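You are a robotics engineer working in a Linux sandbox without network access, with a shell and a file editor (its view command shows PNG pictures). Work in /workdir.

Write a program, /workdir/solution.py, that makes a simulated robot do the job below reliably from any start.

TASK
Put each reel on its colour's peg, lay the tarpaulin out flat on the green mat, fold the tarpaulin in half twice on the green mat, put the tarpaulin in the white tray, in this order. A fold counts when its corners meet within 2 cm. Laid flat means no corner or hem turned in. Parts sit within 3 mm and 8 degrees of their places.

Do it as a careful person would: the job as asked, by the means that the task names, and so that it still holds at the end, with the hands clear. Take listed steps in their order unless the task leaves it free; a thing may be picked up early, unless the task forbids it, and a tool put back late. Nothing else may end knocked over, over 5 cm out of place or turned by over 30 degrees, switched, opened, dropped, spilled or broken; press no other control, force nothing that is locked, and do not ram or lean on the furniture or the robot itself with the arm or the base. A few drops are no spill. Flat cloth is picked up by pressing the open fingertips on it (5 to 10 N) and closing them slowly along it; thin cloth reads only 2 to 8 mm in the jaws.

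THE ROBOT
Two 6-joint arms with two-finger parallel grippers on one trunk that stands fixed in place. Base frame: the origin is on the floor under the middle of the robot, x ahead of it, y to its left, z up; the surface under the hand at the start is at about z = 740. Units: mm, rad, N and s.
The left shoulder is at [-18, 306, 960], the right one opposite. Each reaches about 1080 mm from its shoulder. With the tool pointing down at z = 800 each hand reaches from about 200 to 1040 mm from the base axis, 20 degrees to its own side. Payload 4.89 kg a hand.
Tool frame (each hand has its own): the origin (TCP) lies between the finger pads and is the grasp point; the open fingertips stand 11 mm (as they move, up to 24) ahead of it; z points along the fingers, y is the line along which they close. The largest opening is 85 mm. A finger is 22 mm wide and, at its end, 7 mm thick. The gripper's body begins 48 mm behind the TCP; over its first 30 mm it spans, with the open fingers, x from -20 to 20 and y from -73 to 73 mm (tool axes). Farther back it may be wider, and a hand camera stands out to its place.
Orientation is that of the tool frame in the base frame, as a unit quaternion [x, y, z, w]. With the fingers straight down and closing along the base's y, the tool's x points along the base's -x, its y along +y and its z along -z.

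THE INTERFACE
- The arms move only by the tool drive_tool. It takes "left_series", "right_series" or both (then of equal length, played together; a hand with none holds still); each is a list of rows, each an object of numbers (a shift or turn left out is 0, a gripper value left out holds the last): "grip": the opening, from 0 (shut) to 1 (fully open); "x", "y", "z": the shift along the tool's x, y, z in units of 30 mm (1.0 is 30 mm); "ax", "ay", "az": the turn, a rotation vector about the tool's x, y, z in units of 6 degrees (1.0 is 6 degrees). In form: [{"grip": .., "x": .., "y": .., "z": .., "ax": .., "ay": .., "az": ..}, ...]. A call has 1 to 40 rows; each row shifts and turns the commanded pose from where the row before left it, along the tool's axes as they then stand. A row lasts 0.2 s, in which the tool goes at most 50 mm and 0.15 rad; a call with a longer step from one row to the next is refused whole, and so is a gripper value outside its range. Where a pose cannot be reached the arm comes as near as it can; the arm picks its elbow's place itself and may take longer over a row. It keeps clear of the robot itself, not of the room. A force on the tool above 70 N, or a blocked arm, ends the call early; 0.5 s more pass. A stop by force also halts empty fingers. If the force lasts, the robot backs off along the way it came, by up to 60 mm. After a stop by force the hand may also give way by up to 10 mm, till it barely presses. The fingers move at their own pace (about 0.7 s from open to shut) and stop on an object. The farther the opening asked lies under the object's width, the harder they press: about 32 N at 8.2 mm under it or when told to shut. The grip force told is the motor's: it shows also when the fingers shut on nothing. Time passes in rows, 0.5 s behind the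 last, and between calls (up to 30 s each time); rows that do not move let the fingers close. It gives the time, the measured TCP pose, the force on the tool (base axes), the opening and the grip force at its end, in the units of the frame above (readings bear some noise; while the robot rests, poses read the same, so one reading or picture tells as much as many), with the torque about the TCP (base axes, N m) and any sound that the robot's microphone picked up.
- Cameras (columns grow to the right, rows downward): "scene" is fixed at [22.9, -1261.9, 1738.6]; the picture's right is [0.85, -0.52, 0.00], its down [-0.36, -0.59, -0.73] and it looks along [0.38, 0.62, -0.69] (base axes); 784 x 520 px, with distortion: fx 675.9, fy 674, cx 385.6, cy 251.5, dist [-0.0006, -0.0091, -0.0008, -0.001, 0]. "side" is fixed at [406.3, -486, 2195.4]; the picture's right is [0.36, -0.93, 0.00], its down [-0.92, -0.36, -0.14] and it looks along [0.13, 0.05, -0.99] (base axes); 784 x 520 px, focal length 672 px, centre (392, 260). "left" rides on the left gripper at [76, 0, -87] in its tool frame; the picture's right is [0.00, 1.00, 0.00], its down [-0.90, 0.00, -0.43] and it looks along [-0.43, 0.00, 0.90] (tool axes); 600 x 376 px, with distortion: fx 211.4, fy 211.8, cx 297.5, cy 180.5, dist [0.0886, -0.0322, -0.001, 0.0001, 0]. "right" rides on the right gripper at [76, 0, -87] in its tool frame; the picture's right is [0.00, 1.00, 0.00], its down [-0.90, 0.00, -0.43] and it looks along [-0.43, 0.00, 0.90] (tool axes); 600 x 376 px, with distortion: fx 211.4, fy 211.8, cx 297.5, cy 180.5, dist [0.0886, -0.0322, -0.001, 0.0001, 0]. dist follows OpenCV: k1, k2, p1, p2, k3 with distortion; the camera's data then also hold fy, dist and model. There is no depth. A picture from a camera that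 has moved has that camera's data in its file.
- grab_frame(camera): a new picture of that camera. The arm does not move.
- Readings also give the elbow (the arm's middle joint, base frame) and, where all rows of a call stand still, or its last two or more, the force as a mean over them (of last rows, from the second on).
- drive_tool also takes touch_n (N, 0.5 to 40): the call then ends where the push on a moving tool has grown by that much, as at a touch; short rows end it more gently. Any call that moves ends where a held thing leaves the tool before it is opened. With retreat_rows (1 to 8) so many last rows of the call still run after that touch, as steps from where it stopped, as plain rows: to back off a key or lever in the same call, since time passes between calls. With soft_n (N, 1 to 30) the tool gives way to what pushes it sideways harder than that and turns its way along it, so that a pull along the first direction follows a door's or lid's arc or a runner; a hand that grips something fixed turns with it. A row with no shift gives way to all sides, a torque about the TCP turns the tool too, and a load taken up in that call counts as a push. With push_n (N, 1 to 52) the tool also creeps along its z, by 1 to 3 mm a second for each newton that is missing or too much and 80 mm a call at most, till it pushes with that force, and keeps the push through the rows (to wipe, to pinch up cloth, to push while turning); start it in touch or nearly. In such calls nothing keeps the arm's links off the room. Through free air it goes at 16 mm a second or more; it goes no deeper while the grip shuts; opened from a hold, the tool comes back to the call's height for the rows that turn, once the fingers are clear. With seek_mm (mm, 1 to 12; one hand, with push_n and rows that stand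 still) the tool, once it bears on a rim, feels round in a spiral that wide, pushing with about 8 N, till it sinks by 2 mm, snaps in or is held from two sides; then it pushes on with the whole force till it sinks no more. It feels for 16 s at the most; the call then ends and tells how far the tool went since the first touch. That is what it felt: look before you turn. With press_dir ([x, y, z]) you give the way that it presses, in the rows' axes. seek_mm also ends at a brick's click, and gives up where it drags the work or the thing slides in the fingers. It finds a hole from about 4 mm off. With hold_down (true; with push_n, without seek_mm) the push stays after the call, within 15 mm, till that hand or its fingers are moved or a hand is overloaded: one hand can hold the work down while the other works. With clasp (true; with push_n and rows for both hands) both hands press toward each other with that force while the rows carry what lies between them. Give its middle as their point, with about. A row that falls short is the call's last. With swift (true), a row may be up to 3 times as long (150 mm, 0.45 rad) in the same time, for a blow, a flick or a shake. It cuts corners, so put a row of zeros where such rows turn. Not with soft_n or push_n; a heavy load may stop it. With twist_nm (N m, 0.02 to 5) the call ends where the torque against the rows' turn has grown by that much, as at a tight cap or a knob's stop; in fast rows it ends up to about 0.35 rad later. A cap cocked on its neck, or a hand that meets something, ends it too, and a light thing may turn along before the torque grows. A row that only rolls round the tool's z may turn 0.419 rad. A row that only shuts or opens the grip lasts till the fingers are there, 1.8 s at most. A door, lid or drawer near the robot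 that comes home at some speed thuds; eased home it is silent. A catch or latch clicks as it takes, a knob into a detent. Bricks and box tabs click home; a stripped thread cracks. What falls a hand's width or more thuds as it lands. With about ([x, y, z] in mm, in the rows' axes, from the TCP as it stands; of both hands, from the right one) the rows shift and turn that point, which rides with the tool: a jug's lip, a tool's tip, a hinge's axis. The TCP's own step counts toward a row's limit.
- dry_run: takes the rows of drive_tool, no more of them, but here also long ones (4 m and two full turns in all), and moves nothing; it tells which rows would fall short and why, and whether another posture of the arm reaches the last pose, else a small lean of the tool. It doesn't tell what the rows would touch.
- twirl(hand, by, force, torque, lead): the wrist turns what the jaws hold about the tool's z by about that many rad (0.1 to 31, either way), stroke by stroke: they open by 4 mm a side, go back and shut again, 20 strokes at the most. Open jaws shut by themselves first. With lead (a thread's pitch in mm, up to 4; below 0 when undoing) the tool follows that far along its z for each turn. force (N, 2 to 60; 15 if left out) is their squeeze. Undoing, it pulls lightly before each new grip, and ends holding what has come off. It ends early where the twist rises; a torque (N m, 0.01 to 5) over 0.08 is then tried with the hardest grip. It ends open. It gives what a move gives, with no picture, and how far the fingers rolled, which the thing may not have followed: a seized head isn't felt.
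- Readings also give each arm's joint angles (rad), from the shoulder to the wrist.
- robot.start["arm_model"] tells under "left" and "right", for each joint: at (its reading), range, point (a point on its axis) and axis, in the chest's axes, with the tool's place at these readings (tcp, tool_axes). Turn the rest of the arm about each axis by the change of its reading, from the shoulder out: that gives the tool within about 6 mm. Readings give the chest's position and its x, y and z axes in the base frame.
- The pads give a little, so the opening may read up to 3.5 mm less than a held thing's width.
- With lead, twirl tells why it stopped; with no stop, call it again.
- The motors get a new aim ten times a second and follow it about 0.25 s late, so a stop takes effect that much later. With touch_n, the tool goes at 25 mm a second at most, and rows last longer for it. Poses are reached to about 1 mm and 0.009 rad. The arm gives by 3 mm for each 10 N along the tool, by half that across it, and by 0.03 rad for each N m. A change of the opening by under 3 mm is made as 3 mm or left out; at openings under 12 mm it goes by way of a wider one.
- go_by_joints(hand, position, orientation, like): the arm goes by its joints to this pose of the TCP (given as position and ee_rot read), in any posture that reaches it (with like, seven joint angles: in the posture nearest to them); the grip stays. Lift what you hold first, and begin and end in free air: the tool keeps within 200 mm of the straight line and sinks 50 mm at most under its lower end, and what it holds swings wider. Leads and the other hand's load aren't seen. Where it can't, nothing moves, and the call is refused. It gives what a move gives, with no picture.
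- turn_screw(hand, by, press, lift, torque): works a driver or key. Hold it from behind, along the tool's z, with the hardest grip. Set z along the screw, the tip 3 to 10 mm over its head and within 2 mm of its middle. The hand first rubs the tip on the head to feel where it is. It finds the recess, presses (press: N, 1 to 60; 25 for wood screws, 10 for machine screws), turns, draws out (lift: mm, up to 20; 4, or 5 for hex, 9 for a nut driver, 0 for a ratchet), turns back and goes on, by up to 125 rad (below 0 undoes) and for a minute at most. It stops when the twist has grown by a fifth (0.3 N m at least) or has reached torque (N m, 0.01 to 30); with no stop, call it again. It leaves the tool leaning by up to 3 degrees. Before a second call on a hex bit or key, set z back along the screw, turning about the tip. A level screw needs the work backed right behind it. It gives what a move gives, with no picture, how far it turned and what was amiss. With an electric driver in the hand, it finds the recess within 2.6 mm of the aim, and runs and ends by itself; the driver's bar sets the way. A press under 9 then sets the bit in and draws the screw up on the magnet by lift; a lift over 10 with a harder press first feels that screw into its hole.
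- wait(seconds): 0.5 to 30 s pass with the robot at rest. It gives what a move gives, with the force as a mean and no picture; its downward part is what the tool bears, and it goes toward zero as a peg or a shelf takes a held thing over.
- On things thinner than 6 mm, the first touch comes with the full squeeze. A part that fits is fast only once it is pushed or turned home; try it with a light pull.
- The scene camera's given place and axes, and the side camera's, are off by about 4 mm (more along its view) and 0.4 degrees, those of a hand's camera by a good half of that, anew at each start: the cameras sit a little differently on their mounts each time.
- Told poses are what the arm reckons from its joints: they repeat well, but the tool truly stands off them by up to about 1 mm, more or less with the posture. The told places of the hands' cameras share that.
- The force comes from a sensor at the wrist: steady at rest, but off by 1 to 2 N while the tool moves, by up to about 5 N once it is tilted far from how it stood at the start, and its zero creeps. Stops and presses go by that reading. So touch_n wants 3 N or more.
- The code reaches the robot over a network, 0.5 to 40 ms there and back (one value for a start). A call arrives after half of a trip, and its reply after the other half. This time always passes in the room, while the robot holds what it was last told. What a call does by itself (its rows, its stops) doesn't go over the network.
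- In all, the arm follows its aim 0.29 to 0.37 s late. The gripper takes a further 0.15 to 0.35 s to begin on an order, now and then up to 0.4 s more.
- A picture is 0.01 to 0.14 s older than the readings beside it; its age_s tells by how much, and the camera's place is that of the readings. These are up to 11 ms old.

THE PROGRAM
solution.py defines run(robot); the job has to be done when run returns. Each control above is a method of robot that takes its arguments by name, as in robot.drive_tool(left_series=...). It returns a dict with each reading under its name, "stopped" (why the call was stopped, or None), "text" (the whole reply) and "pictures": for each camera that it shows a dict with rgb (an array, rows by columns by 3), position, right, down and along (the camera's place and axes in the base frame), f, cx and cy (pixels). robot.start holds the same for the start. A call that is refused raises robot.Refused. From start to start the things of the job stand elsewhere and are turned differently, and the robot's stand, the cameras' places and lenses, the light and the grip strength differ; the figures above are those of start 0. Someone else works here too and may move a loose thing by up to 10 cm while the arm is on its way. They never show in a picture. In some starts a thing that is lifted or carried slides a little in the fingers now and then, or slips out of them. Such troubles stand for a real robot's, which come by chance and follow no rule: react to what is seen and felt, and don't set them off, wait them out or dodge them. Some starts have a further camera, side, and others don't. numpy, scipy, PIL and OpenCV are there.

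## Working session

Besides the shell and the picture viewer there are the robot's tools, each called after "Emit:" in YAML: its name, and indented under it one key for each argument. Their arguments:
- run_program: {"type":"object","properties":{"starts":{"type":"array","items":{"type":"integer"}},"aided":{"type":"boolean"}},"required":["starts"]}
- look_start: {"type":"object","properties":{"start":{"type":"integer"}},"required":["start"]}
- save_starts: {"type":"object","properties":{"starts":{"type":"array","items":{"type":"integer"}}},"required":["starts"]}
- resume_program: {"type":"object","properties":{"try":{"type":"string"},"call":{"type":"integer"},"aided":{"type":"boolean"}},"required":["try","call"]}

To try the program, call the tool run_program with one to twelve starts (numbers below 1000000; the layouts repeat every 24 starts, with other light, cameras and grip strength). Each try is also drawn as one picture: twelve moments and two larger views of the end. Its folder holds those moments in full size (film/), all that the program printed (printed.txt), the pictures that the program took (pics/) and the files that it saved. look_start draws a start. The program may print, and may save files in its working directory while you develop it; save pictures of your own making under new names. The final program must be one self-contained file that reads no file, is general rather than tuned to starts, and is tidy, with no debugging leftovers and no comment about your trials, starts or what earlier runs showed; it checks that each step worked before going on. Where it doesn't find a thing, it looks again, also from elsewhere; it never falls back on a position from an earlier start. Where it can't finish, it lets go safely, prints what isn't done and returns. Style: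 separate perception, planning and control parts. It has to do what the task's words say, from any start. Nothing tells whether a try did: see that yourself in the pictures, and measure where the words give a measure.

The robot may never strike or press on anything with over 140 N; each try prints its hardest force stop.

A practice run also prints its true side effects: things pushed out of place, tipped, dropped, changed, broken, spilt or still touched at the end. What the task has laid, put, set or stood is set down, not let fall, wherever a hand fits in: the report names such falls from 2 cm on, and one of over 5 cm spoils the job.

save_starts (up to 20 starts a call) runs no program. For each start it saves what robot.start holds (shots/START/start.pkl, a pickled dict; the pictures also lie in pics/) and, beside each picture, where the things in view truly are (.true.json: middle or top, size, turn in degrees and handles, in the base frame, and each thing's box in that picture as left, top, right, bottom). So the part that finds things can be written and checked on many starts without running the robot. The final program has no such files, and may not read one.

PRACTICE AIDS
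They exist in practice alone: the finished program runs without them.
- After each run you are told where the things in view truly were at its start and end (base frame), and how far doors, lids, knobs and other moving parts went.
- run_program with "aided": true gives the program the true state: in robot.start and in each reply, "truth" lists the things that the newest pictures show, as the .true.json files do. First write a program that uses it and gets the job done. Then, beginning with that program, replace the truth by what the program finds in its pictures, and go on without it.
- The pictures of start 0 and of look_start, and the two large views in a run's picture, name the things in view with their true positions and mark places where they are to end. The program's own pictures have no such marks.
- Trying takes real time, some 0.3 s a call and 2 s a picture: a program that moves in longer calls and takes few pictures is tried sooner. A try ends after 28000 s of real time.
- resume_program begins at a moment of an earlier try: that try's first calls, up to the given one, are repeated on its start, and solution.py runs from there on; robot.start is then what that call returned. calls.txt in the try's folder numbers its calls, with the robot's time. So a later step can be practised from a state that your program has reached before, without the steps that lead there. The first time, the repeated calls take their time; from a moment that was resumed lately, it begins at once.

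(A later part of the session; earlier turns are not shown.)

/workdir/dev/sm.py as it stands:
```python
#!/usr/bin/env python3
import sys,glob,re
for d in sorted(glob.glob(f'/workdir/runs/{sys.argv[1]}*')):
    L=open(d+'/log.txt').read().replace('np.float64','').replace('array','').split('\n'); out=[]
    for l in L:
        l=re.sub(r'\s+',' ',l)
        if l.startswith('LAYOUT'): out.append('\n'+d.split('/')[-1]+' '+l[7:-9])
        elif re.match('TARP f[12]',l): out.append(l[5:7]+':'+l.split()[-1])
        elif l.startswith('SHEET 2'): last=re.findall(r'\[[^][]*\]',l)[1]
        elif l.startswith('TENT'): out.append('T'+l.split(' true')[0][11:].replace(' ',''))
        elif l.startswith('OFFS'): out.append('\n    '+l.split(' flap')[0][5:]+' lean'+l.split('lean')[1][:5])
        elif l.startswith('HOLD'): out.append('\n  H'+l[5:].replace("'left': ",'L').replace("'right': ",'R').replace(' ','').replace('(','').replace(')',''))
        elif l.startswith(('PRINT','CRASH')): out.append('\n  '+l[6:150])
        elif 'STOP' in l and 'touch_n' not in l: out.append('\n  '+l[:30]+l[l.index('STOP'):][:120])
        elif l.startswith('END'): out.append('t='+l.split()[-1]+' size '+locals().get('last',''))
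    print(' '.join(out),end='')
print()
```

Emit:
run_program:
  starts: [960,984,964,978,975,972,979,970,977,254]
  aided: true

```text
start 960: the program ran to its end; ended at 341 s after 196 calls; force stops 0; side effects: none; picture: runs/046_start960/film.png
truly, at the start (base frame, mm): red strap reel middle [610.0, -623.0, 755.0], turned -151.0 degrees; yellow strap reel middle [541.0, -532.0, 755.0], turned -167.0 degrees; green strap reel middle [606.0, -323.0, 755.0], turned -153.0 degrees; black strap reel middle [485.0, -445.0, 755.0], turned 73.0 degrees; tarpaulin middle [882.0, -227.0, 741.0], its own corners [[1109.0, -261.0, 745.0], [856.0, -9.0, 743.0], [664.0, -189.0, 745.0], [917.0, -445.0, 741.0]], 100% lying open; green mat top [636.0, -438.0, 742.0], turned -135.0 degrees; white tray top [430.0, -706.0, 745.0], turned -135.0 degrees; white tray middle [403.0, -679.0, 758.0], turned -135.0 degrees; spare servo middle [232.0, -733.0, 750.0], turned -127.0 degrees; bearing packet middle [308.0, -810.0, 749.0], turned -141.0 degrees
truly, at the end (base frame, mm): red strap reel middle [367.0, -539.0, 758.0], turned -151.0 degrees; yellow strap reel middle [332.0, -574.0, 758.0], turned -168.0 degrees; green strap reel middle [298.0, -608.0, 758.0], turned -153.0 degrees; black strap reel middle [264.0, -643.0, 758.0], turned 72.0 degrees; tarpaulin middle [644.0, -414.0, 747.0], its own corners [[727.0, -531.0, 744.0], [733.0, -512.0, 744.0], [564.0, -339.0, 744.0], [547.0, -329.0, 743.0]], 36% lying open; green mat top [636.0, -438.0, 742.0], turned -135.0 degrees; white tray top [430.0, -706.0, 745.0], turned -135.0 degrees; white tray middle [404.0, -679.0, 758.0], turned -135.0 degrees
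truly, parts that move: spares box left front ear turns from 90 (shut) to 0 (open) degrees: -0 at the start, -0 to -0 on the way, -0 at the end; spares box left side turns from 90 (shut) to 0 (open) degrees: -0 at the start, -0 to -0 on the way, -0 at the end; spares box left back ear turns from 90 (shut) to 0 (open) degrees: 0 at the start, 0 to 0 on the way, 0 at the end; spares box inner wall turns from 90 (shut) to 0 (open) degrees: -0 at the start, -0 to -0 on the way, -0 at the end; spares box wall top turns from 90 (shut) to 0 (open) degrees: -0 at the start, -0 to -0 on the way, -0 at the end; spares box front wall turns from 90 (shut) to 0 (open) degrees: -0 at the start, -0 to -0 on the way, -0 at the end; spares box left lid wing turns from 90 (shut) to 0 (open) degrees: 0 at the start, 0 to 0 on the way, 0 at the end
Stopped: it does not lie flat on the mat.
Not done: the first fold; the second fold; the tarpaulin in the tray.

start 984: the program ran to its end; ended at 341 s after 184 calls; force stops 0; side effects: none; picture: runs/046_start984/film.png
truly, at the start (base frame, mm): red strap reel middle [610.0, -623.0, 755.0], turned -151.0 degrees; yellow strap reel middle [541.0, -532.0, 755.0], turned -167.0 degrees; green strap reel middle [606.0, -323.0, 755.0], turned -153.0 degrees; black strap reel middle [485.0, -445.0, 755.0], turned 73.0 degrees; tarpaulin middle [882.0, -227.0, 741.0], its own corners [[1109.0, -261.0, 745.0], [856.0, -9.0, 743.0], [664.0, -189.0, 745.0], [917.0, -445.0, 741.0]], 100% lying open; green mat top [636.0, -438.0, 742.0], turned -135.0 degrees; white tray top [430.0, -706.0, 745.0], turned -135.0 degrees; white tray middle [403.0, -679.0, 758.0], turned -135.0 degrees; bearing packet middle [308.0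, -810.0, 749.0], turned -141.0 degrees; spare servo middle [232.0, -733.0, 750.0], turned -127.0 degrees; spares box left side middle [231.0, -849.0, 741.0], turned to -0.0 degrees (shut 90.0, open 0.0); spares box left back ear middle [293.0, -912.0, 741.0], turned to 0.0 degrees (shut 90.0, open 0.0); spares box left front ear middle [168.0, -786.0, 741.0], turned to -0.0 degrees (shut 90.0, open 0.0)
truly, at the end (base frame, mm): red strap reel middle [367.0, -539.0, 758.0], turned -151.0 degrees; yellow strap reel middle [333.0, -574.0, 758.0], turned -167.0 degrees; green strap reel middle [297.0, -609.0, 758.0], turned -153.0 degrees; black strap reel middle [263.0, -644.0, 758.0], turned 69.0 degrees; tarpaulin middle [434.0, -710.0, 749.0], its own corners [[532.0, -763.0, 746.0], [518.0, -758.0, 746.0], [526.0, -758.0, 754.0], [531.0, -758.0, 748.0]], 28% lying open; green mat top [636.0, -438.0, 742.0], turned -135.0 degrees; white tray top [430.0, -706.0, 745.0], turned -135.0 degrees; white tray middle [403.0, -679.0, 758.0], turned -135.0 degrees; bearing packet middle [308.0, -810.0, 749.0], turned -141.0 degrees; spare servo middle [232.0, -733.0, 750.0], turned -127.0 degrees; spares box left side middle [231.0, -849.0, 741.0], turned to -0.0 degrees (shut 90.0, open 0.0); spares box left front ear middle [168.0, -786.0, 741.0], turned to -0.0 degrees (shut 90.0, open 0.0); spares box left back ear middle [293.0, -912.0, 741.0], turned to 0.0 degrees (shut 90.0, open 0.0); spares box left lid wing middle [350.0, -982.0, 741.0], turned to 0.0 degrees (shut 90.0, open 0.0)
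truly, parts that move: spares box left side turns from 90 (shut) to 0 (open) degrees: -0 at the start, -0 to -0 on the way, -0 at the end; spares box left back ear turns from 90 (shut) to 0 (open) degrees: 0 at the start, 0 to 0 on the way, 0 at the end; spares box left front ear turns from 90 (shut) to 0 (open) degrees: -0 at the start, -0 to -0 on the way, -0 at the end; spares box inner wall turns from 90 (shut) to 0 (open) degrees: -0 at the start, -0 to -0 on the way, -0 at the end; spares box wall top turns from 90 (shut) to 0 (open) degrees: -0 at the start, -0 to -0 on the way, -0 at the end; spares box front wall turns from 90 (shut) to 0 (open) degrees: -0 at the start, -0 to -0 on the way, -0 at the end; spares box left lid wing turns from 90 (shut) to 0 (open) degrees: 0 at the start, 0 to 0 on the way, 0 at the end; spares box back wall turns from 90 (shut) to 0 (open) degrees: -0 at the start, -0 to -0 on the way, -0 at the end
The black reel: it is no longer where it was seen.
The fingers did not hold the whole hem.
Done.

start 964: the program ran to its end; ended at 314 s after 170 calls; force stops 0; side effects: none; picture: runs/046_start964/film.png
truly, at the start (base frame, mm): red strap reel middle [800.0, 205.0, 755.0], turned 14.0 degrees; yellow strap reel middle [726.0, 212.0, 755.0], turned -153.0 degrees; green strap reel middle [841.0, 105.0, 755.0], turned 78.0 degrees; black strap reel middle [631.0, 281.0, 755.0], turned 128.0 degrees; tarpaulin middle [714.0, 602.0, 741.0], its own corners [[901.0, 741.0, 738.0], [541.0, 741.0, 739.0], [532.0, 471.0, 744.0], [893.0, 472.0, 743.0]], 100% lying open; green mat top [710.0, 290.0, 742.0], turned -90.0 degrees; white tray top [753.0, -45.0, 745.0], turned -90.0 degrees; white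 tray middle [715.0, -45.0, 758.0], turned -90.0 degrees; spare servo middle [632.0, -205.0, 750.0], turned -82.0 degrees; bearing packet middle [740.0, -205.0, 749.0], turned -96.0 degrees; spares box left front ear middle [625.0, -287.0, 741.0], turned to -0.0 degrees (shut 90.0, open 0.0); spares box left side middle [714.0, -287.0, 741.0], turned to -0.0 degrees (shut 90.0, open 0.0)
truly, at the end (base frame, mm): red strap reel middle [589.0, 28.0, 758.0], turned 15.0 degrees; yellow strap reel middle [590.0, -21.0, 758.0], turned 176.0 degrees; green strap reel middle [590.0, -71.0, 758.0], turned 77.0 degrees; black strap reel middle [590.0, -120.0, 758.0], turned 128.0 degrees; tarpaulin middle [749.0, -42.0, 752.0], its own corners [[697.0, 48.0, 750.0], [695.0, 39.0, 751.0], [693.0, 45.0, 748.0], [678.0, 39.0, 746.0]], 26% lying open; green mat top [710.0, 290.0, 742.0], turned -90.0 degrees; white tray top [753.0, -45.0, 745.0], turned -90.0 degrees; spare servo middle [632.0, -205.0, 750.0], turned -82.0 degrees; spares box left front ear middle [625.0, -287.0, 741.0], turned to -0.0 degrees (shut 90.0, open 0.0); spares box inner wall middle [566.0, -400.0, 741.0], turned to -0.0 degrees (shut 90.0, open 0.0); spares box wall top middle [595.0, -400.0, 741.0], turned to -0.0 degrees (shut 90.0, open 0.0); spares box front wall middle [625.0, -400.0, 741.0], turned to -0.0 degrees (shut 90.0, open 0.0); spares box left side middle [714.0, -287.0, 741.0], turned to -0.0 degrees (shut 90.0, open 0.0); bearing packet middle [740.0, -205.0, 749.0], turned -96.0 degrees; spares box middle [714.0, -400.0, 741.0], turned -90.0 degrees
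truly, parts that move: spares box left front ear turns from 90 (shut) to 0 (open) degrees: -0 at the start, -0 to -0 on the way, -0 at the end; spares box left side turns from 90 (shut) to 0 (open) degrees: -0 at the start, -0 to -0 on the way, -0 at the end; spares box inner wall turns from 90 (shut) to 0 (open) degrees: -0 at the start, -0 to -0 on the way, -0 at the end; spares box wall top turns from 90 (shut) to 0 (open) degrees: -0 at the start, -0 to -0 on the way, -0 at the end; spares box front wall turns from 90 (shut) to 0 (open) degrees: -0 at the start, -0 to -0 on the way, -0 at the end; spares box left back ear turns from 90 (shut) to 0 (open) degrees: 0 at the start, 0 to 0 on the way, 0 at the end; spares box left lid wing turns from 90 (shut) to 0 (open) degrees: 0 at the start, 0 to 0 on the way, 0 at the end; spares box back wall turns from 90 (shut) to 0 (open) degrees: -0 at the start, -0 to -0 on the way, -0 at the end
Done.

start 978: the program ran to its end; ended at 323 s after 170 calls; force stops 0; side effects: none; picture: runs/046_start978/film.png
truly, at the start (base frame, mm): red strap reel middle [677.0, 11.0, 755.0], turned -164.0 degrees; yellow strap reel middle [828.0, 92.0, 755.0], turned -38.0 degrees; green strap reel middle [839.0, -38.0, 755.0], turned -46.0 degrees; black strap reel middle [705.0, 187.0, 755.0], turned -73.0 degrees; tarpaulin middle [768.0, 454.0, 741.0], its own corners [[971.0, 567.0, 741.0], [628.0, 599.0, 763.0], [570.0, 350.0, 744.0], [927.0, 301.0, 741.0]], 100% lying open; green mat top [710.0, 140.0, 742.0], turned -90.0 degrees; white tray top [753.0, -195.0, 745.0], turned -90.0 degrees; white tray middle [715.0, -195.0, 758.0], turned -90.0 degrees; spare servo middle [632.0, -355.0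, 750.0], turned -82.0 degrees
truly, at the end (base frame, mm): red strap reel middle [590.0, -122.0, 758.0], turned -164.0 degrees; yellow strap reel middle [591.0, -171.0, 758.0], turned -38.0 degrees; green strap reel middle [589.0, -219.0, 758.0], turned -61.0 degrees; black strap reel middle [590.0, -269.0, 758.0], turned -73.0 degrees; tarpaulin middle [747.0, -194.0, 753.0], its own corners [[692.0, -103.0, 750.0], [693.0, -112.0, 748.0], [692.0, -108.0, 746.0], [704.0, -113.0, 747.0]], 24% lying open; green mat top [710.0, 140.0, 742.0], turned -90.0 degrees; white tray top [753.0, -195.0, 745.0], turned -90.0 degrees; spare servo middle [632.0, -355.0, 750.0], turned -82.0 degrees; spares box left front ear middle [625.0, -437.0, 741.0], turned to -0.0 degrees (shut 90.0, open 0.0); spares box inner wall middle [566.0, -550.0, 741.0], turned to -0.0 degrees (shut 90.0, open 0.0); spares box wall top middle [595.0, -550.0, 741.0], turned to -0.0 degrees (shut 90.0, open 0.0); spares box front wall middle [625.0, -550.0, 741.0], turned to -0.0 degrees (shut 90.0, open 0.0); spares box left side middle [714.0, -437.0, 741.0], turned to -0.0 degrees (shut 90.0, open 0.0); bearing packet middle [740.0, -355.0, 749.0], turned -96.0 degrees; white tray middle [715.0, -195.0, 758.0], turned -90.0 degrees; spares box middle [714.0, -550.0, 741.0], turned -90.0 degrees
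truly, parts that move: spares box left front ear turns from 90 (shut) to 0 (open) degrees: -0 at the start, -0 to -0 on the way, -0 at the end; spares box left side turns from 90 (shut) to 0 (open) degrees: -0 at the start, -0 to -0 on the way, -0 at the end; spares box inner wall turns from 90 (shut) to 0 (open) degrees: -0 at the start, -0 to -0 on the way, -0 at the end; spares box wall top turns from 90 (shut) to 0 (open) degrees: -0 at the start, -0 to -0 on the way, -0 at the end; spares box front wall turns from 90 (shut) to 0 (open) degrees: -0 at the start, -0 to -0 on the way, -0 at the end; spares box left back ear turns from 90 (shut) to 0 (open) degrees: 0 at the start, 0 to 0 on the way, 0 at the end; spares box left lid wing turns from 90 (shut) to 0 (open) degrees: 0 at the start, 0 to 0 on the way, 0 at the end; spares box right front ear turns from 90 (shut) to 0 (open) degrees: -0 at the start, -0 to -0 on the way, -0 at the end
Done.

start 975: the program ran to its end; ended at 319 s after 174 calls; force stops 0; side effects: none; picture: runs/046_start975/film.png
truly, at the start (base frame, mm): red strap reel middle [836.0, 151.0, 755.0], turned -28.0 degrees; yellow strap reel middle [623.0, 167.0, 755.0], turned -74.0 degrees; green strap reel middle [830.0, 97.0, 755.0], turned 173.0 degrees; black strap reel middle [626.0, 89.0, 755.0], turned 114.0 degrees; tarpaulin middle [727.0, 562.0, 741.0], its own corners [[910.0, 693.0, 727.0], [557.0, 699.0, 739.0], [545.0, 437.0, 745.0], [905.0, 431.0, 741.0]], 100% lying open; green mat top [710.0, 240.0, 742.0], turned -90.0 degrees; white tray top [753.0, -95.0, 745.0], turned -90.0 degrees; white tray middle [715.0, -95.0, 758.0], turned -90.0 degrees; spare servo middle [632.0, -255.0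, 750.0], turned -82.0 degrees; bearing packet middle [740.0, -255.0, 749.0], turned -96.0 degrees; spares box left front ear middle [625.0, -337.0, 741.0], turned to -0.0 degrees (shut 90.0, open 0.0); spares box left side middle [714.0, -337.0, 741.0], turned to -0.0 degrees (shut 90.0, open 0.0); spares box left back ear middle [802.0, -337.0, 741.0], turned to 0.0 degrees (shut 90.0, open 0.0); spares box inner wall middle [566.0, -450.0, 741.0], turned to -0.0 degrees (shut 90.0, open 0.0); spares box wall top middle [595.0, -450.0, 741.0], turned to -0.0 degrees (shut 90.0, open 0.0); spares box front wall middle [625.0, -450.0, 741.0], turned to -0.0 degrees (shut 90.0, open 0.0)
truly, at the end (base frame, mm): red strap reel middle [590.0, -21.0, 758.0], turned -28.0 degrees; yellow strap reel middle [591.0, -70.0, 758.0], turned -74.0 degrees; green strap reel middle [590.0, -120.0, 758.0], turned 173.0 degrees; black strap reel middle [590.0, -168.0, 758.0], turned 114.0 degrees; tarpaulin middle [749.0, -91.0, 752.0], its own corners [[696.0, 0.0, 750.0], [694.0, -8.0, 749.0], [695.0, -3.0, 748.0], [701.0, -8.0, 746.0]], 26% lying open; green mat top [710.0, 240.0, 742.0], turned -90.0 degrees; white tray top [753.0, -95.0, 745.0], turned -90.0 degrees; spare servo middle [632.0, -255.0, 750.0], turned -82.0 degrees; spares box left front ear middle [625.0, -337.0, 741.0], turned to -0.0 degrees (shut 90.0, open 0.0); spares box inner wall middle [566.0, -450.0, 741.0], turned to -0.0 degrees (shut 90.0, open 0.0); spares box wall top middle [595.0, -450.0, 741.0], turned to -0.0 degrees (shut 90.0, open 0.0); spares box front wall middle [625.0, -450.0, 741.0], turned to -0.0 degrees (shut 90.0, open 0.0); spares box left side middle [714.0, -337.0, 741.0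], turned to -0.0 degrees (shut 90.0, open 0.0); bearing packet middle [740.0, -255.0, 749.0], turned -96.0 degrees; white tray middle [715.0, -95.0, 758.0], turned -90.0 degrees
truly, parts that move: spares box left front ear turns from 90 (shut) to 0 (open) degrees: -0 at the start, -0 to -0 on the way, -0 at the end; spares box left side turns from 90 (shut) to 0 (open) degrees: -0 at the start, -0 to -0 on the way, -0 at the end; spares box left back ear turns from 90 (shut) to 0 (open) degrees: 0 at the start, 0 to 0 on the way, 0 at the end; spares box inner wall turns from 90 (shut) to 0 (open) degrees: -0 at the start, -0 to -0 on the way, -0 at the end; spares box wall top turns from 90 (shut) to 0 (open) degrees: -0 at the start, -0 to -0 on the way, -0 at the end; spares box front wall turns from 90 (shut) to 0 (open) degrees: -0 at the start, -0 to -0 on the way, -0 at the end; spares box left lid wing turns from 90 (shut) to 0 (open) degrees: 0 at the start, 0 to 0 on the way, 0 at the end; spares box right front ear turns from 90 (shut) to 0 (open) degrees: -0 at the start, -0 to -0 on the way, -0 at the end
Done.

start 972: the program ran to its end; ended at 313 s after 172 calls; force stops 0; side effects: none; picture: runs/046_start972/film.png
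truly, at the start (base frame, mm): red strap reel middle [735.0, 169.0, 755.0], turned 51.0 degrees; yellow strap reel middle [609.0, 237.0, 755.0], turned 33.0 degrees; green strap reel middle [682.0, 66.0, 755.0], turned -76.0 degrees; black strap reel middle [787.0, 250.0, 755.0], turned -178.0 degrees; tarpaulin middle [662.0, 552.0, 741.0], its own corners [[811.0, 699.0, 718.0], [475.0, 661.0, 724.0], [504.0, 394.0, 742.0], [860.0, 456.0, 742.0]], 100% lying open; green mat top [710.0, 240.0, 742.0], turned -90.0 degrees; white tray top [753.0, -95.0, 745.0], turned -90.0 degrees; white tray middle [715.0, -95.0, 758.0], turned -90.0 degrees; spare servo middle [632.0, -255.0, 750.0], turned -82.0 degrees; bearing packet middle [740.0, -255.0, 749.0], turned -96.0 degrees; spares box left front ear middle [625.0, -337.0, 741.0], turned to -0.0 degrees (shut 90.0, open 0.0)
truly, at the end (base frame, mm): red strap reel middle [590.0, -22.0, 758.0], turned 51.0 degrees; yellow strap reel middle [591.0, -71.0, 758.0], turned 33.0 degrees; green strap reel middle [590.0, -119.0, 758.0], turned -75.0 degrees; black strap reel middle [589.0, -168.0, 758.0], turned -178.0 degrees; tarpaulin middle [751.0, -96.0, 752.0], its own corners [[690.0, -8.0, 746.0], [698.0, -12.0, 747.0], [687.0, -16.0, 753.0], [691.0, -13.0, 748.0]], 26% lying open; green mat top [710.0, 240.0, 742.0], turned -90.0 degrees; white tray top [753.0, -95.0, 745.0], turned -90.0 degrees; spares box left front ear middle [625.0, -337.0, 741.0], turned to -0.0 degrees (shut 90.0, open 0.0); spare servo middle [632.0, -255.0, 750.0], turned -82.0 degrees; spares box inner wall middle [566.0, -450.0, 741.0], turned to -0.0 degrees (shut 90.0, open 0.0); spares box wall top middle [595.0, -450.0,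 741.0], turned to -0.0 degrees (shut 90.0, open 0.0); spares box front wall middle [625.0, -450.0, 741.0], turned to -0.0 degrees (shut 90.0, open 0.0); spares box left side middle [714.0, -337.0, 741.0], turned to -0.0 degrees (shut 90.0, open 0.0); bearing packet middle [740.0, -255.0, 749.0], turned -96.0 degrees; spares box middle [714.0, -450.0, 741.0], turned -90.0 degrees; spares box right front ear middle [625.0, -563.0, 741.0], turned to -0.0 degrees (shut 90.0, open 0.0)
truly, parts that move: spares box left front ear turns from 90 (shut) to 0 (open) degrees: -0 at the start, -0 to -0 on the way, -0 at the end; spares box inner wall turns from 90 (shut) to 0 (open) degrees: -0 at the start, -0 to -0 on the way, -0 at the end; spares box left side turns from 90 (shut) to 0 (open) degrees: -0 at the start, -0 to -0 on the way, -0 at the end; spares box wall top turns from 90 (shut) to 0 (open) degrees: -0 at the start, -0 to -0 on the way, -0 at the end; spares box front wall turns from 90 (shut) to 0 (open) degrees: -0 at the start, -0 to -0 on the way, -0 at the end; spares box left back ear turns from 90 (shut) to 0 (open) degrees: 0 at the start, 0 to 0 on the way, 0 at the end; spares box left lid wing turns from 90 (shut) to 0 (open) degrees: 0 at the start, 0 to 0 on the way, 0 at the end; spares box back wall turns from 90 (shut) to 0 (open) degrees: -0 at the start, -0 to -0 on the way, -0 at the end
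Done.

start 979: the program ran to its end; ended at 407 s after 215 calls; force stops 0; side effects: none; picture: runs/046_start979/film.png
truly, at the start (base frame, mm): red strap reel middle [573.0, 73.0, 755.0], turned 102.0 degrees; yellow strap reel middle [522.0, 12.0, 755.0], turned -11.0 degrees; green strap reel middle [492.0, 238.0, 755.0], turned -25.0 degrees; black strap reel middle [655.0, 44.0, 755.0], turned -24.0 degrees; tarpaulin middle [563.0, 463.0, 741.0], its own corners [[750.0, 596.0, 731.0], [396.0, 599.0, 744.0], [381.0, 337.0, 745.0], [739.0, 331.0, 743.0]], 100% lying open; green mat top [560.0, 140.0, 742.0], turned -90.0 degrees; white tray top [603.0, -195.0, 745.0], turned -90.0 degrees; white tray middle [565.0, -195.0, 758.0], turned -90.0 degrees; bearing packet middle [590.0, -355.0, 749.0], turned -96.0 degrees; spare servo middle [482.0, -355.0, 750.0], turned -82.0 degrees; spares box left back ear middle [652.0, -437.0, 741.0], turned to 0.0 degrees (shut 90.0, open 0.0); spares box left side middle [564.0, -437.0, 741.0], turned to -0.0 degrees (shut 90.0, open 0.0); spares box left lid wing middle [742.0, -447.0, 741.0], turned to 0.0 degrees (shut 90.0, open 0.0); spares box left front ear middle [475.0, -437.0, 741.0], turned to -0.0 degrees (shut 90.0, open 0.0)
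truly, at the end (base frame, mm): red strap reel middle [440.0, -122.0, 758.0], turned 103.0 degrees; yellow strap reel middle [440.0, -171.0, 758.0], turned -12.0 degrees; green strap reel middle [440.0, -219.0, 758.0], turned -25.0 degrees; black strap reel middle [440.0, -268.0, 758.0], turned -101.0 degrees; tarpaulin middle [595.0, -195.0, 751.0], its own corners [[537.0, -105.0, 751.0], [537.0, -113.0, 750.0], [536.0, -108.0, 749.0], [530.0, -113.0, 746.0]], 26% lying open; green mat top [560.0, 140.0, 742.0], turned -90.0 degrees; white tray top [603.0, -195.0, 745.0], turned -90.0 degrees; spares box left front ear middle [475.0, -437.0, 741.0], turned to -0.0 degrees (shut 90.0, open 0.0); spares box front wall middle [475.0, -550.0, 741.0], turned to -0.0 degrees (shut 90.0, open 0.0); spare servo middle [482.0, -355.0, 750.0], turned -82.0 degrees; spares box wall top middle [445.0, -550.0, 741.0], turned to -0.0 degrees (shut 90.0, open 0.0); spares box inner wall middle [416.0, -550.0, 741.0], turned to -0.0 degrees (shut 90.0, open 0.0); spares box left side middle [564.0, -437.0, 741.0], turned to -0.0 degrees (shut 90.0, open 0.0); spares box middle [564.0, -550.0, 741.0], turned -90.0 degrees; bearing packet middle [590.0, -355.0, 749.0], turned -96.0 degrees; spares box left back ear middle [652.0, -437.0, 741.0], turned to 0.0 degrees (shut 90.0, open 0.0)
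truly, parts that move: spares box left back ear turns from 90 (shut) to 0 (open) degrees: 0 at the start, 0 to 0 on the way, 0 at the end; spares box left side turns from 90 (shut) to 0 (open) degrees: -0 at the start, -0 to -0 on the way, -0 at the end; spares box left lid wing turns from 90 (shut) to 0 (open) degrees: 0 at the start, 0 to 0 on the way, 0 at the end; spares box left front ear turns from 90 (shut) to 0 (open) degrees: -0 at the start, -0 to -0 on the way, -0 at the end; spares box inner wall turns from 90 (shut) to 0 (open) degrees: -0 at the start, -0 to -0 on the way, -0 at the end; spares box wall top turns from 90 (shut) to 0 (open) degrees: -0 at the start, -0 to -0 on the way, -0 at the end; spares box front wall turns from 90 (shut) to 0 (open) degrees: -0 at the start, -0 to -0 on the way, -0 at the end; spares box right front ear turns from 90 (shut) to 0 (open) degrees: -0 at the start, -0 to -0 on the way, -0 at the end
The black reel: stopped in row 18 (left hand): the held thing left the tool; the commanded pose is now the measured one.
The black reel: stopped in row 24 (left hand): the held thing left the tool; the commanded pose is now the measured one.
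Done.

start 970: the program ran to its end; ended at 312 s after 166 calls; force stops 0; side effects: none; picture: runs/046_start970/film.png
truly, at the start (base frame, mm): red strap reel middle [689.0, 93.0, 755.0], turned 13.0 degrees; yellow strap reel middle [779.0, 223.0, 755.0], turned -94.0 degrees; green strap reel middle [794.0, 128.0, 755.0], turned 144.0 degrees; black strap reel middle [714.0, 148.0, 755.0], turned -67.0 degrees; tarpaulin middle [719.0, 521.0, 741.0], its own corners [[893.0, 642.0, 715.0], [558.0, 648.0, 764.0], [538.0, 392.0, 745.0], [899.0, 396.0, 743.0]], 98% lying open; green mat top [710.0, 190.0, 742.0], turned -90.0 degrees; white tray top [753.0, -145.0, 745.0], turned -90.0 degrees; white tray middle [715.0, -145.0, 758.0], turned -90.0 degrees; spare servo middle [632.0, -305.0, 750.0], turned -82.0 degrees; bearing packet middle [740.0, -305.0, 749.0], turned -96.0 degrees; spares box left front ear middle [625.0, -387.0, 741.0], turned to -0.0 degrees (shut 90.0, open 0.0)
truly, at the end (base frame, mm): red strap reel middle [589.0, -71.0, 758.0], turned 14.0 degrees; yellow strap reel middle [589.0, -121.0, 758.0], turned -95.0 degrees; green strap reel middle [589.0, -169.0, 758.0], turned 143.0 degrees; black strap reel middle [590.0, -219.0, 758.0], turned -68.0 degrees; tarpaulin middle [749.0, -142.0, 752.0], its own corners [[690.0, -55.0, 748.0], [689.0, -63.0, 748.0], [690.0, -57.0, 746.0], [701.0, -62.0, 746.0]], 26% lying open; green mat top [710.0, 190.0, 742.0], turned -90.0 degrees; white tray top [753.0, -145.0, 745.0], turned -90.0 degrees; spare servo middle [632.0, -305.0, 750.0], turned -82.0 degrees; spares box left front ear middle [625.0, -387.0, 741.0], turned to -0.0 degrees (shut 90.0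, open 0.0); spares box inner wall middle [566.0, -500.0, 741.0], turned to -0.0 degrees (shut 90.0, open 0.0); spares box wall top middle [595.0, -500.0, 741.0], turned to -0.0 degrees (shut 90.0, open 0.0); spares box front wall middle [625.0, -500.0, 741.0], turned to -0.0 degrees (shut 90.0, open 0.0); spares box left side middle [714.0, -387.0, 741.0], turned to -0.0 degrees (shut 90.0, open 0.0); bearing packet middle [740.0, -305.0, 749.0], turned -96.0 degrees; spares box middle [714.0, -500.0, 741.0], turned -90.0 degrees; spares box right front ear middle [625.0, -613.0, 741.0], turned to -0.0 degrees (shut 90.0, open 0.0)
truly, parts that move: spares box left front ear turns from 90 (shut) to 0 (open) degrees: -0 at the start, -0 to -0 on the way, -0 at the end; spares box left side turns from 90 (shut) to 0 (open) degrees: -0 at the start, -0 to -0 on the way, -0 at the end; spares box inner wall turns from 90 (shut) to 0 (open) degrees: -0 at the start, -0 to -0 on the way, -0 at the end; spares box wall top turns from 90 (shut) to 0 (open) degrees: -0 at the start, -0 to -0 on the way, -0 at the end; spares box front wall turns from 90 (shut) to 0 (open) degrees: -0 at the start, -0 to -0 on the way, -0 at the end; spares box left back ear turns from 90 (shut) to 0 (open) degrees: 0 at the start, 0 to 0 on the way, 0 at the end; spares box left lid wing turns from 90 (shut) to 0 (open) degrees: 0 at the start, 0 to 0 on the way, 0 at the end; spares box right front ear turns from 90 (shut) to 0 (open) degrees: -0 at the start, -0 to -0 on the way, -0 at the end
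Done.

start 977: the program ran to its end; ended at 449 s after 236 calls; force stops 0; side effects: none; picture: runs/046_start977/film.png
truly, at the start (base frame, mm): red strap reel middle [600.0, 162.0, 755.0], turned 170.0 degrees; yellow strap reel middle [698.0, 241.0, 755.0], turned 16.0 degrees; green strap reel middle [717.0, 327.0, 755.0], turned 137.0 degrees; black strap reel middle [621.0, 108.0, 755.0], turned 75.0 degrees; tarpaulin middle [681.0, 608.0, 741.0], its own corners [[861.0, 749.0, 755.0], [505.0, 743.0, 737.0], [503.0, 473.0, 744.0], [863.0, 484.0, 741.0]], 100% lying open; green mat top [660.0, 290.0, 742.0], turned -90.0 degrees; white tray top [703.0, -45.0, 745.0], turned -90.0 degrees; white tray middle [665.0, -45.0, 758.0], turned -90.0 degrees; spare servo middle [582.0, -205.0, 750.0], turned -82.0 degrees; bearing packet middle [690.0, -205.0, 749.0], turned -96.0 degrees; spares box left front ear middle [575.0, -287.0, 741.0], turned to -0.0 degrees (shut 90.0, open 0.0); spares box left side middle [664.0, -287.0, 741.0], turned to -0.0 degrees (shut 90.0, open 0.0)
truly, at the end (base frame, mm): red strap reel middle [539.0, 28.0, 758.0], turned 169.0 degrees; yellow strap reel middle [539.0, -21.0, 758.0], turned 18.0 degrees; green strap reel middle [539.0, -70.0, 758.0], turned 31.0 degrees; black strap reel middle [540.0, -119.0, 758.0], turned 76.0 degrees; tarpaulin middle [699.0, -43.0, 753.0], its own corners [[639.0, 45.0, 749.0], [640.0, 38.0, 748.0], [639.0, 40.0, 746.0], [651.0, 37.0, 746.0]], 25% lying open; green mat top [660.0, 290.0, 742.0], turned -90.0 degrees; white tray top [703.0, -45.0, 745.0], turned -90.0 degrees; spares box left front ear middle [575.0, -287.0, 741.0], turned to -0.0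 degrees (shut 90.0, open 0.0); spares box inner wall middle [516.0, -400.0, 741.0], turned to -0.0 degrees (shut 90.0, open 0.0); spare servo middle [582.0, -205.0, 750.0], turned -82.0 degrees; spares box wall top middle [545.0, -400.0, 741.0], turned to -0.0 degrees (shut 90.0, open 0.0); spares box front wall middle [575.0, -400.0, 741.0], turned to -0.0 degrees (shut 90.0, open 0.0); spares box left side middle [664.0, -287.0, 741.0], turned to -0.0 degrees (shut 90.0, open 0.0); bearing packet middle [690.0, -205.0, 749.0], turned -96.0 degrees; spares box middle [664.0, -400.0, 741.0], turned -90.0 degrees; spares box right front ear middle [575.0, -513.0, 741.0], turned to -0.0 degrees (shut 90.0, open 0.0)
truly, parts that move: spares box left front ear turns from 90 (shut) to 0 (open) degrees: -0 at the start, -0 to -0 on the way, -0 at the end; spares box left side turns from 90 (shut) to 0 (open) degrees: -0 at the start, -0 to -0 on the way, -0 at the end; spares box inner wall turns from 90 (shut) to 0 (open) degrees: -0 at the start, -0 to -0 on the way, -0 at the end; spares box wall top turns from 90 (shut) to 0 (open) degrees: -0 at the start, -0 to -0 on the way, -0 at the end; spares box front wall turns from 90 (shut) to 0 (open) degrees: -0 at the start, -0 to -0 on the way, -0 at the end; spares box left back ear turns from 90 (shut) to 0 (open) degrees: 0 at the start, 0 to 0 on the way, 0 at the end; spares box left lid wing turns from 90 (shut) to 0 (open) degrees: 0 at the start, 0 to 0 on the way, 0 at the end; spares box right side turns from 90 (shut) to 0 (open) degrees: -0 at the start, -0 to -0 on the way, -0 at the end
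The green reel: stopped in row 10 (left hand): the held thing left the tool; the commanded pose is now the measured one.
The green reel: stopped in row 12 (left hand): the held thing left the tool; the commanded pose is now the measured one.
Done.

start 254: the program ran to its end; ended at 322 s after 169 calls; force stops 0; side effects: none; picture: runs/046_start254/film.png
truly, at the start (base frame, mm): red strap reel middle [715.0, -22.0, 755.0], turned -157.0 degrees; yellow strap reel middle [448.0, 1.0, 755.0], turned 14.0 degrees; green strap reel middle [564.0, 137.0, 755.0], turned -129.0 degrees; black strap reel middle [570.0, 60.0, 755.0], turned -123.0 degrees; tarpaulin middle [517.0, 470.0, 741.0], its own corners [[692.0, 598.0, 719.0], [354.0, 599.0, 764.0], [335.0, 341.0, 741.0], [695.0, 341.0, 744.0]], 100% lying open; green mat top [560.0, 140.0, 742.0], turned -90.0 degrees; white tray top [603.0, -195.0, 745.0], turned -90.0 degrees; white tray middle [565.0, -195.0, 758.0], turned -90.0 degrees; bearing packet middle [590.0, -355.0, 749.0], turned -96.0 degrees; spare servo middle [482.0, -355.0, 750.0], turned -82.0 degrees; spares box left side middle [564.0, -437.0, 741.0], turned to -0.0 degrees (shut 90.0, open 0.0); spares box left front ear middle [475.0, -437.0, 741.0], turned to -0.0 degrees (shut 90.0, open 0.0); spares box left back ear middle [652.0, -437.0, 741.0], turned to 0.0 degrees (shut 90.0, open 0.0)
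truly, at the end (base frame, mm): red strap reel middle [440.0, -122.0, 758.0], turned -157.0 degrees; yellow strap reel middle [440.0, -171.0, 758.0], turned 14.0 degrees; green strap reel middle [440.0, -220.0, 758.0], turned -130.0 degrees; black strap reel middle [440.0, -268.0, 758.0], turned -123.0 degrees; tarpaulin middle [596.0, -195.0, 752.0], its own corners [[544.0, -106.0, 753.0], [543.0, -112.0, 752.0], [539.0, -109.0, 749.0], [531.0, -113.0, 746.0]], 26% lying open; green mat top [560.0, 140.0, 742.0], turned -90.0 degrees; white tray top [603.0, -195.0, 745.0], turned -90.0 degrees; spares box left front ear middle [475.0, -437.0, 741.0], turned to -0.0 degrees (shut 90.0, open 0.0); spares box front wall middle [475.0, -550.0, 741.0], turned to -0.0 degrees (shut 90.0, open 0.0); spares box wall top middle [445.0, -550.0, 741.0], turned to -0.0 degrees (shut 90.0, open 0.0); spare servo middle [482.0, -355.0, 750.0], turned -82.0 degrees; spares box inner wall middle [416.0, -550.0, 741.0], turned to -0.0 degrees (shut 90.0, open 0.0); spares box left side middle [564.0, -437.0, 741.0], turned to -0.0 degrees (shut 90.0, open 0.0); spares box middle [564.0, -550.0, 741.0], turned -90.0 degrees; bearing packet middle [590.0, -355.0, 749.0], turned -96.0 degrees; spares box left back ear middle [652.0, -437.0, 741.0], turned to 0.0 degrees (shut 90.0, open 0.0)
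truly, parts that move: spares box left side turns from 90 (shut) to 0 (open) degrees: -0 at the start, -0 to -0 on the way, -0 at the end; spares box left front ear turns from 90 (shut) to 0 (open) degrees: -0 at the start, -0 to -0 on the way, -0 at the end; spares box left back ear turns from 90 (shut) to 0 (open) degrees: 0 at the start, 0 to 0 on the way, 0 at the end; spares box inner wall turns from 90 (shut) to 0 (open) degrees: -0 at the start, -0 to -0 on the way, -0 at the end; spares box wall top turns from 90 (shut) to 0 (open) degrees: -0 at the start, -0 to -0 on the way, -0 at the end; spares box front wall turns from 90 (shut) to 0 (open) degrees: -0 at the start, -0 to -0 on the way, -0 at the end; spares box left lid wing turns from 90 (shut) to 0 (open) degrees: 0 at the start, 0 to 0 on the way, 0 at the end; spares box right front ear turns from 90 (shut) to 0 (open) degrees: -0 at the start, -0 to -0 on the way, -0 at the end
Done.
```

```bash
cd /workdir && python3 dev/sm.py 046 | cut -c1-230
```

```text
046_start254 17 {} T[[-7.7,0.3],[-10.5,3.1]] f1:9.6 f1:9.1 f1:10.7 
  HTrue{L[65.9,-0.,1.],R[-65.9,0.,-1.]}open[3.1,3.1] 
    -1 [-4.5 -3.8] other [16.4 3.7] lean -0.2 
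    -1 [4. 0.7] other [20.8 6.1] lean -0.2 f2:9.4 f2:9.2 f2:10.6 
  HTrue{L[69.3,-0.,1.],R[-69.3,-0.,-1.]}open[5.1,4.4] f2:16.3 
  Done. t=321.6 size [132.7 181.6]
046_start960 0 {} T[[5.5,1.5],[3.0,-17.7]] 
  Stopped: it does not lie flat on the mat. 
  Not done: the first fold; the second fold; the tarpaulin in the tray. t=341.1 size [132.7 181.6]
046_start964 11 {} T[[-7.9,-6.4],[-9.7,-1.2]] f1:9.7 f1:9.6 f1:10.5 
  HTrue{L[66.9,-0.,1.],R[-66.9,0.1,-1.]}open[2.4,2.8] 
    -1 [-8.8 -2.5] other [20.9 2.1] lean -0.2 
    -1 [ 3.2 -0. ] other [26.4 7. ] lean -0.2 f2:9.9 f2:9.3 f2:9.3 
  HTrue{L[69.9,-0.,1.],R[-69.9,-0.,-1.]}open[4.8,4.3] f2:21.4 
  Done. t=314.3 size [137.6 174.7]
046_start970 13 {} T[[-9.2,-5.8],[-7.7,3.3]] f1:9.9 f1:10.5 f1:11.5 
  HTrue{L[65.4,-0.,1.],R[-65.4,0.,-1.]}open[2.5,2.9] 
    -1 [-1.2 -1.6] other [16.7 9.8] lean -0.2 f2:10.7 f2:10.7 f2:9.4 
  HTrue{L[68.5,-0.,1.],R[-68.5,-0.,-1.]}open[4.7,4.0] f2:13.2 
  Done. t=311.5 size [131.4 178.7]
046_start972 20 {} T[[-11.9,-4.6],[-2.7,2.3]] f1:11.0 f1:10.5 f1:12.4 f1:15.8 
  HTrue{L[65.6,-0.,1.],R[-65.6,0.,-1.]}open[3.1,2.9] 
    -1 [-1.8 -1.3] other [-13.2 0.1] lean -0.2 f2:12.1 f2:13.2 f2:13.6 
  HTrue{L[64.7,-0.,1.],R[-64.7,0.,-1.]}open[4.8,4.1] f2:13.2 
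  Done. t=313.1 size [130.9 188.5]
046_start975 2 {} T[[-2.2,-9.1],[-4.0,1.6]] f1:9.5 f1:9.3 f1:9.8 
  HTrue{L[64.8,-0.,1.],R[-64.8,0.,-1.]}open[2.4,2.8] 
    -1 [-4.1 -2.1] other [21.2 5.1] lean -0.2 
    -1 [ 2.3 -0.7] other [25.5 8.1] lean -0.2 f2:8.2 f2:8.2 f2:8.3 f2:8.2 
  HTrue{L[67.,-0.,1.],R[-67.,-0.,-1.]}open[4.4,4.0] f2:10.2 
  Done. t=318.7 size [130.8 184. ]
046_start977 13 {} 
   #41 t76.4 r115 20 rows {} ('lSTOP stopped in row 10 (left hand): the held thing left the tool; the commanded pose is now the measured one 
  The green reel: stopped in row 10 (left hand): the held thing left the tool; the commanded pose is now the measured one. 
   #72 t133.1 r202 15 rows {} ('STOP stopped in row 12 (left hand): the held thing left the tool; the commanded pose is now the measured one 
  The green reel: stopped in row 12 (left hand): the held thing left the tool; the commanded pose is now the measured one. T[[-5.0,-7.0],[-7.8,1.3]] f1:10.5 f1:10.2 f1:11.2 
  HTrue{L[66.7,-0.2,1.],R[-66.7,0.1,-1.]}open[2.9,2.4] 
    -1 [1.8 1.7] other [20. 7.2] lean -0.2 f2:11.9 f2:11.9 f2:12.0 
  HTrue{L[67.7,-0.2,1.],R[-67.7,0.1,-1.]}open[5.3,4.3] f2:14.7 
  Done. t=449.0 size [127.6 181.9]
046_start978 9 {} T[[-8.8,-3.4],[-7.9,1.4]] f1:11.4 f1:11.0 f1:12.1 
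  HTrue{L[65.9,-0.,1.],R[-65.9,0.,-1.]}open[2.4,2.8] 
    -1 [-6.2 -1.1] other [13.3 9.4] lean -0.2 
    -1 [0.5 0.9] other [17.6 10.4] lean -0.2 f2:11.2 f2:11.2 f2:11.4 
  HTrue{L[68.1,-0.,1.],R[-68.1,-0.,-1.]}open[4.4,4.4] f2:15.9 
  Done. t=323.2 size [125.9 188.2]
046_start979 14 {} 
   #27 t56.0 r79 18 rows {} ('l'STOP stopped in row 18 (left hand): the held thing left the tool; the commanded pose is now the measured one 
  The black reel: stopped in row 18 (left hand): the held thing left the tool; the commanded pose is now the measured one. 
   #49 t99.8 r144 24 rows {} ('lSTOP stopped in row 24 (left hand): the held thing left the tool; the commanded pose is now the measured one 
  The black reel: stopped in row 24 (left hand): the held thing left the tool; the commanded pose is now the measured one. T[[-5.1,-8.3],[-8.0,2.9]] f1:9.4 f1:10.2 f1:10.4 
  HTrue{L[66.7,-0.,1.],R[-66.7,-0.,-1.]}open[2.7,2.7] 
    -1 [-4.9 -0.8] other [16.2 5.6] lean -0.2 
    -1 [1.7 1.2] other [20.4 8.7] lean -0.2 f2:11.2 f2:10.5 f2:11.0 
  HTrue{L[68.6,-0.,1.],R[-68.6,-0.,-1.]}open[4.8,4.5] f2:11.7 
  Done. t=406.9 size [130. 187.]
046_start984 0 {} 
  The black reel: it is no longer where it was seen. T[[-7.3,-2.6],[-5.8,9.2]] f1:13.1 f1:13.0 
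  HFalse{L[68.5,-0.,1.],R[-68.5,-0.,-1.]}open[2.7,0.0] 
  The fingers did not hold the whole hem. f1:13.7 
  HTrue{L[66.2,-0.,1.],R[-66.2,-0.,-1.]}open[3.1,2.3] 
    -1 [16. 2.9] other [-14.2 9.4] lean 0.3 
    -1 [ 7. -0.9] other [-20.9 4. ] lean 0.3 
    -1 [ 0.8 -2.9] other [-24.6 -1.7] lean 0.3 f2:14.6 f2:15.3 
  HTrue{R[-68.9,-0.,1.]}open[85.3,4.0] f2:14.9 
  Done. t=341.2 size [184.9 141.7]
```

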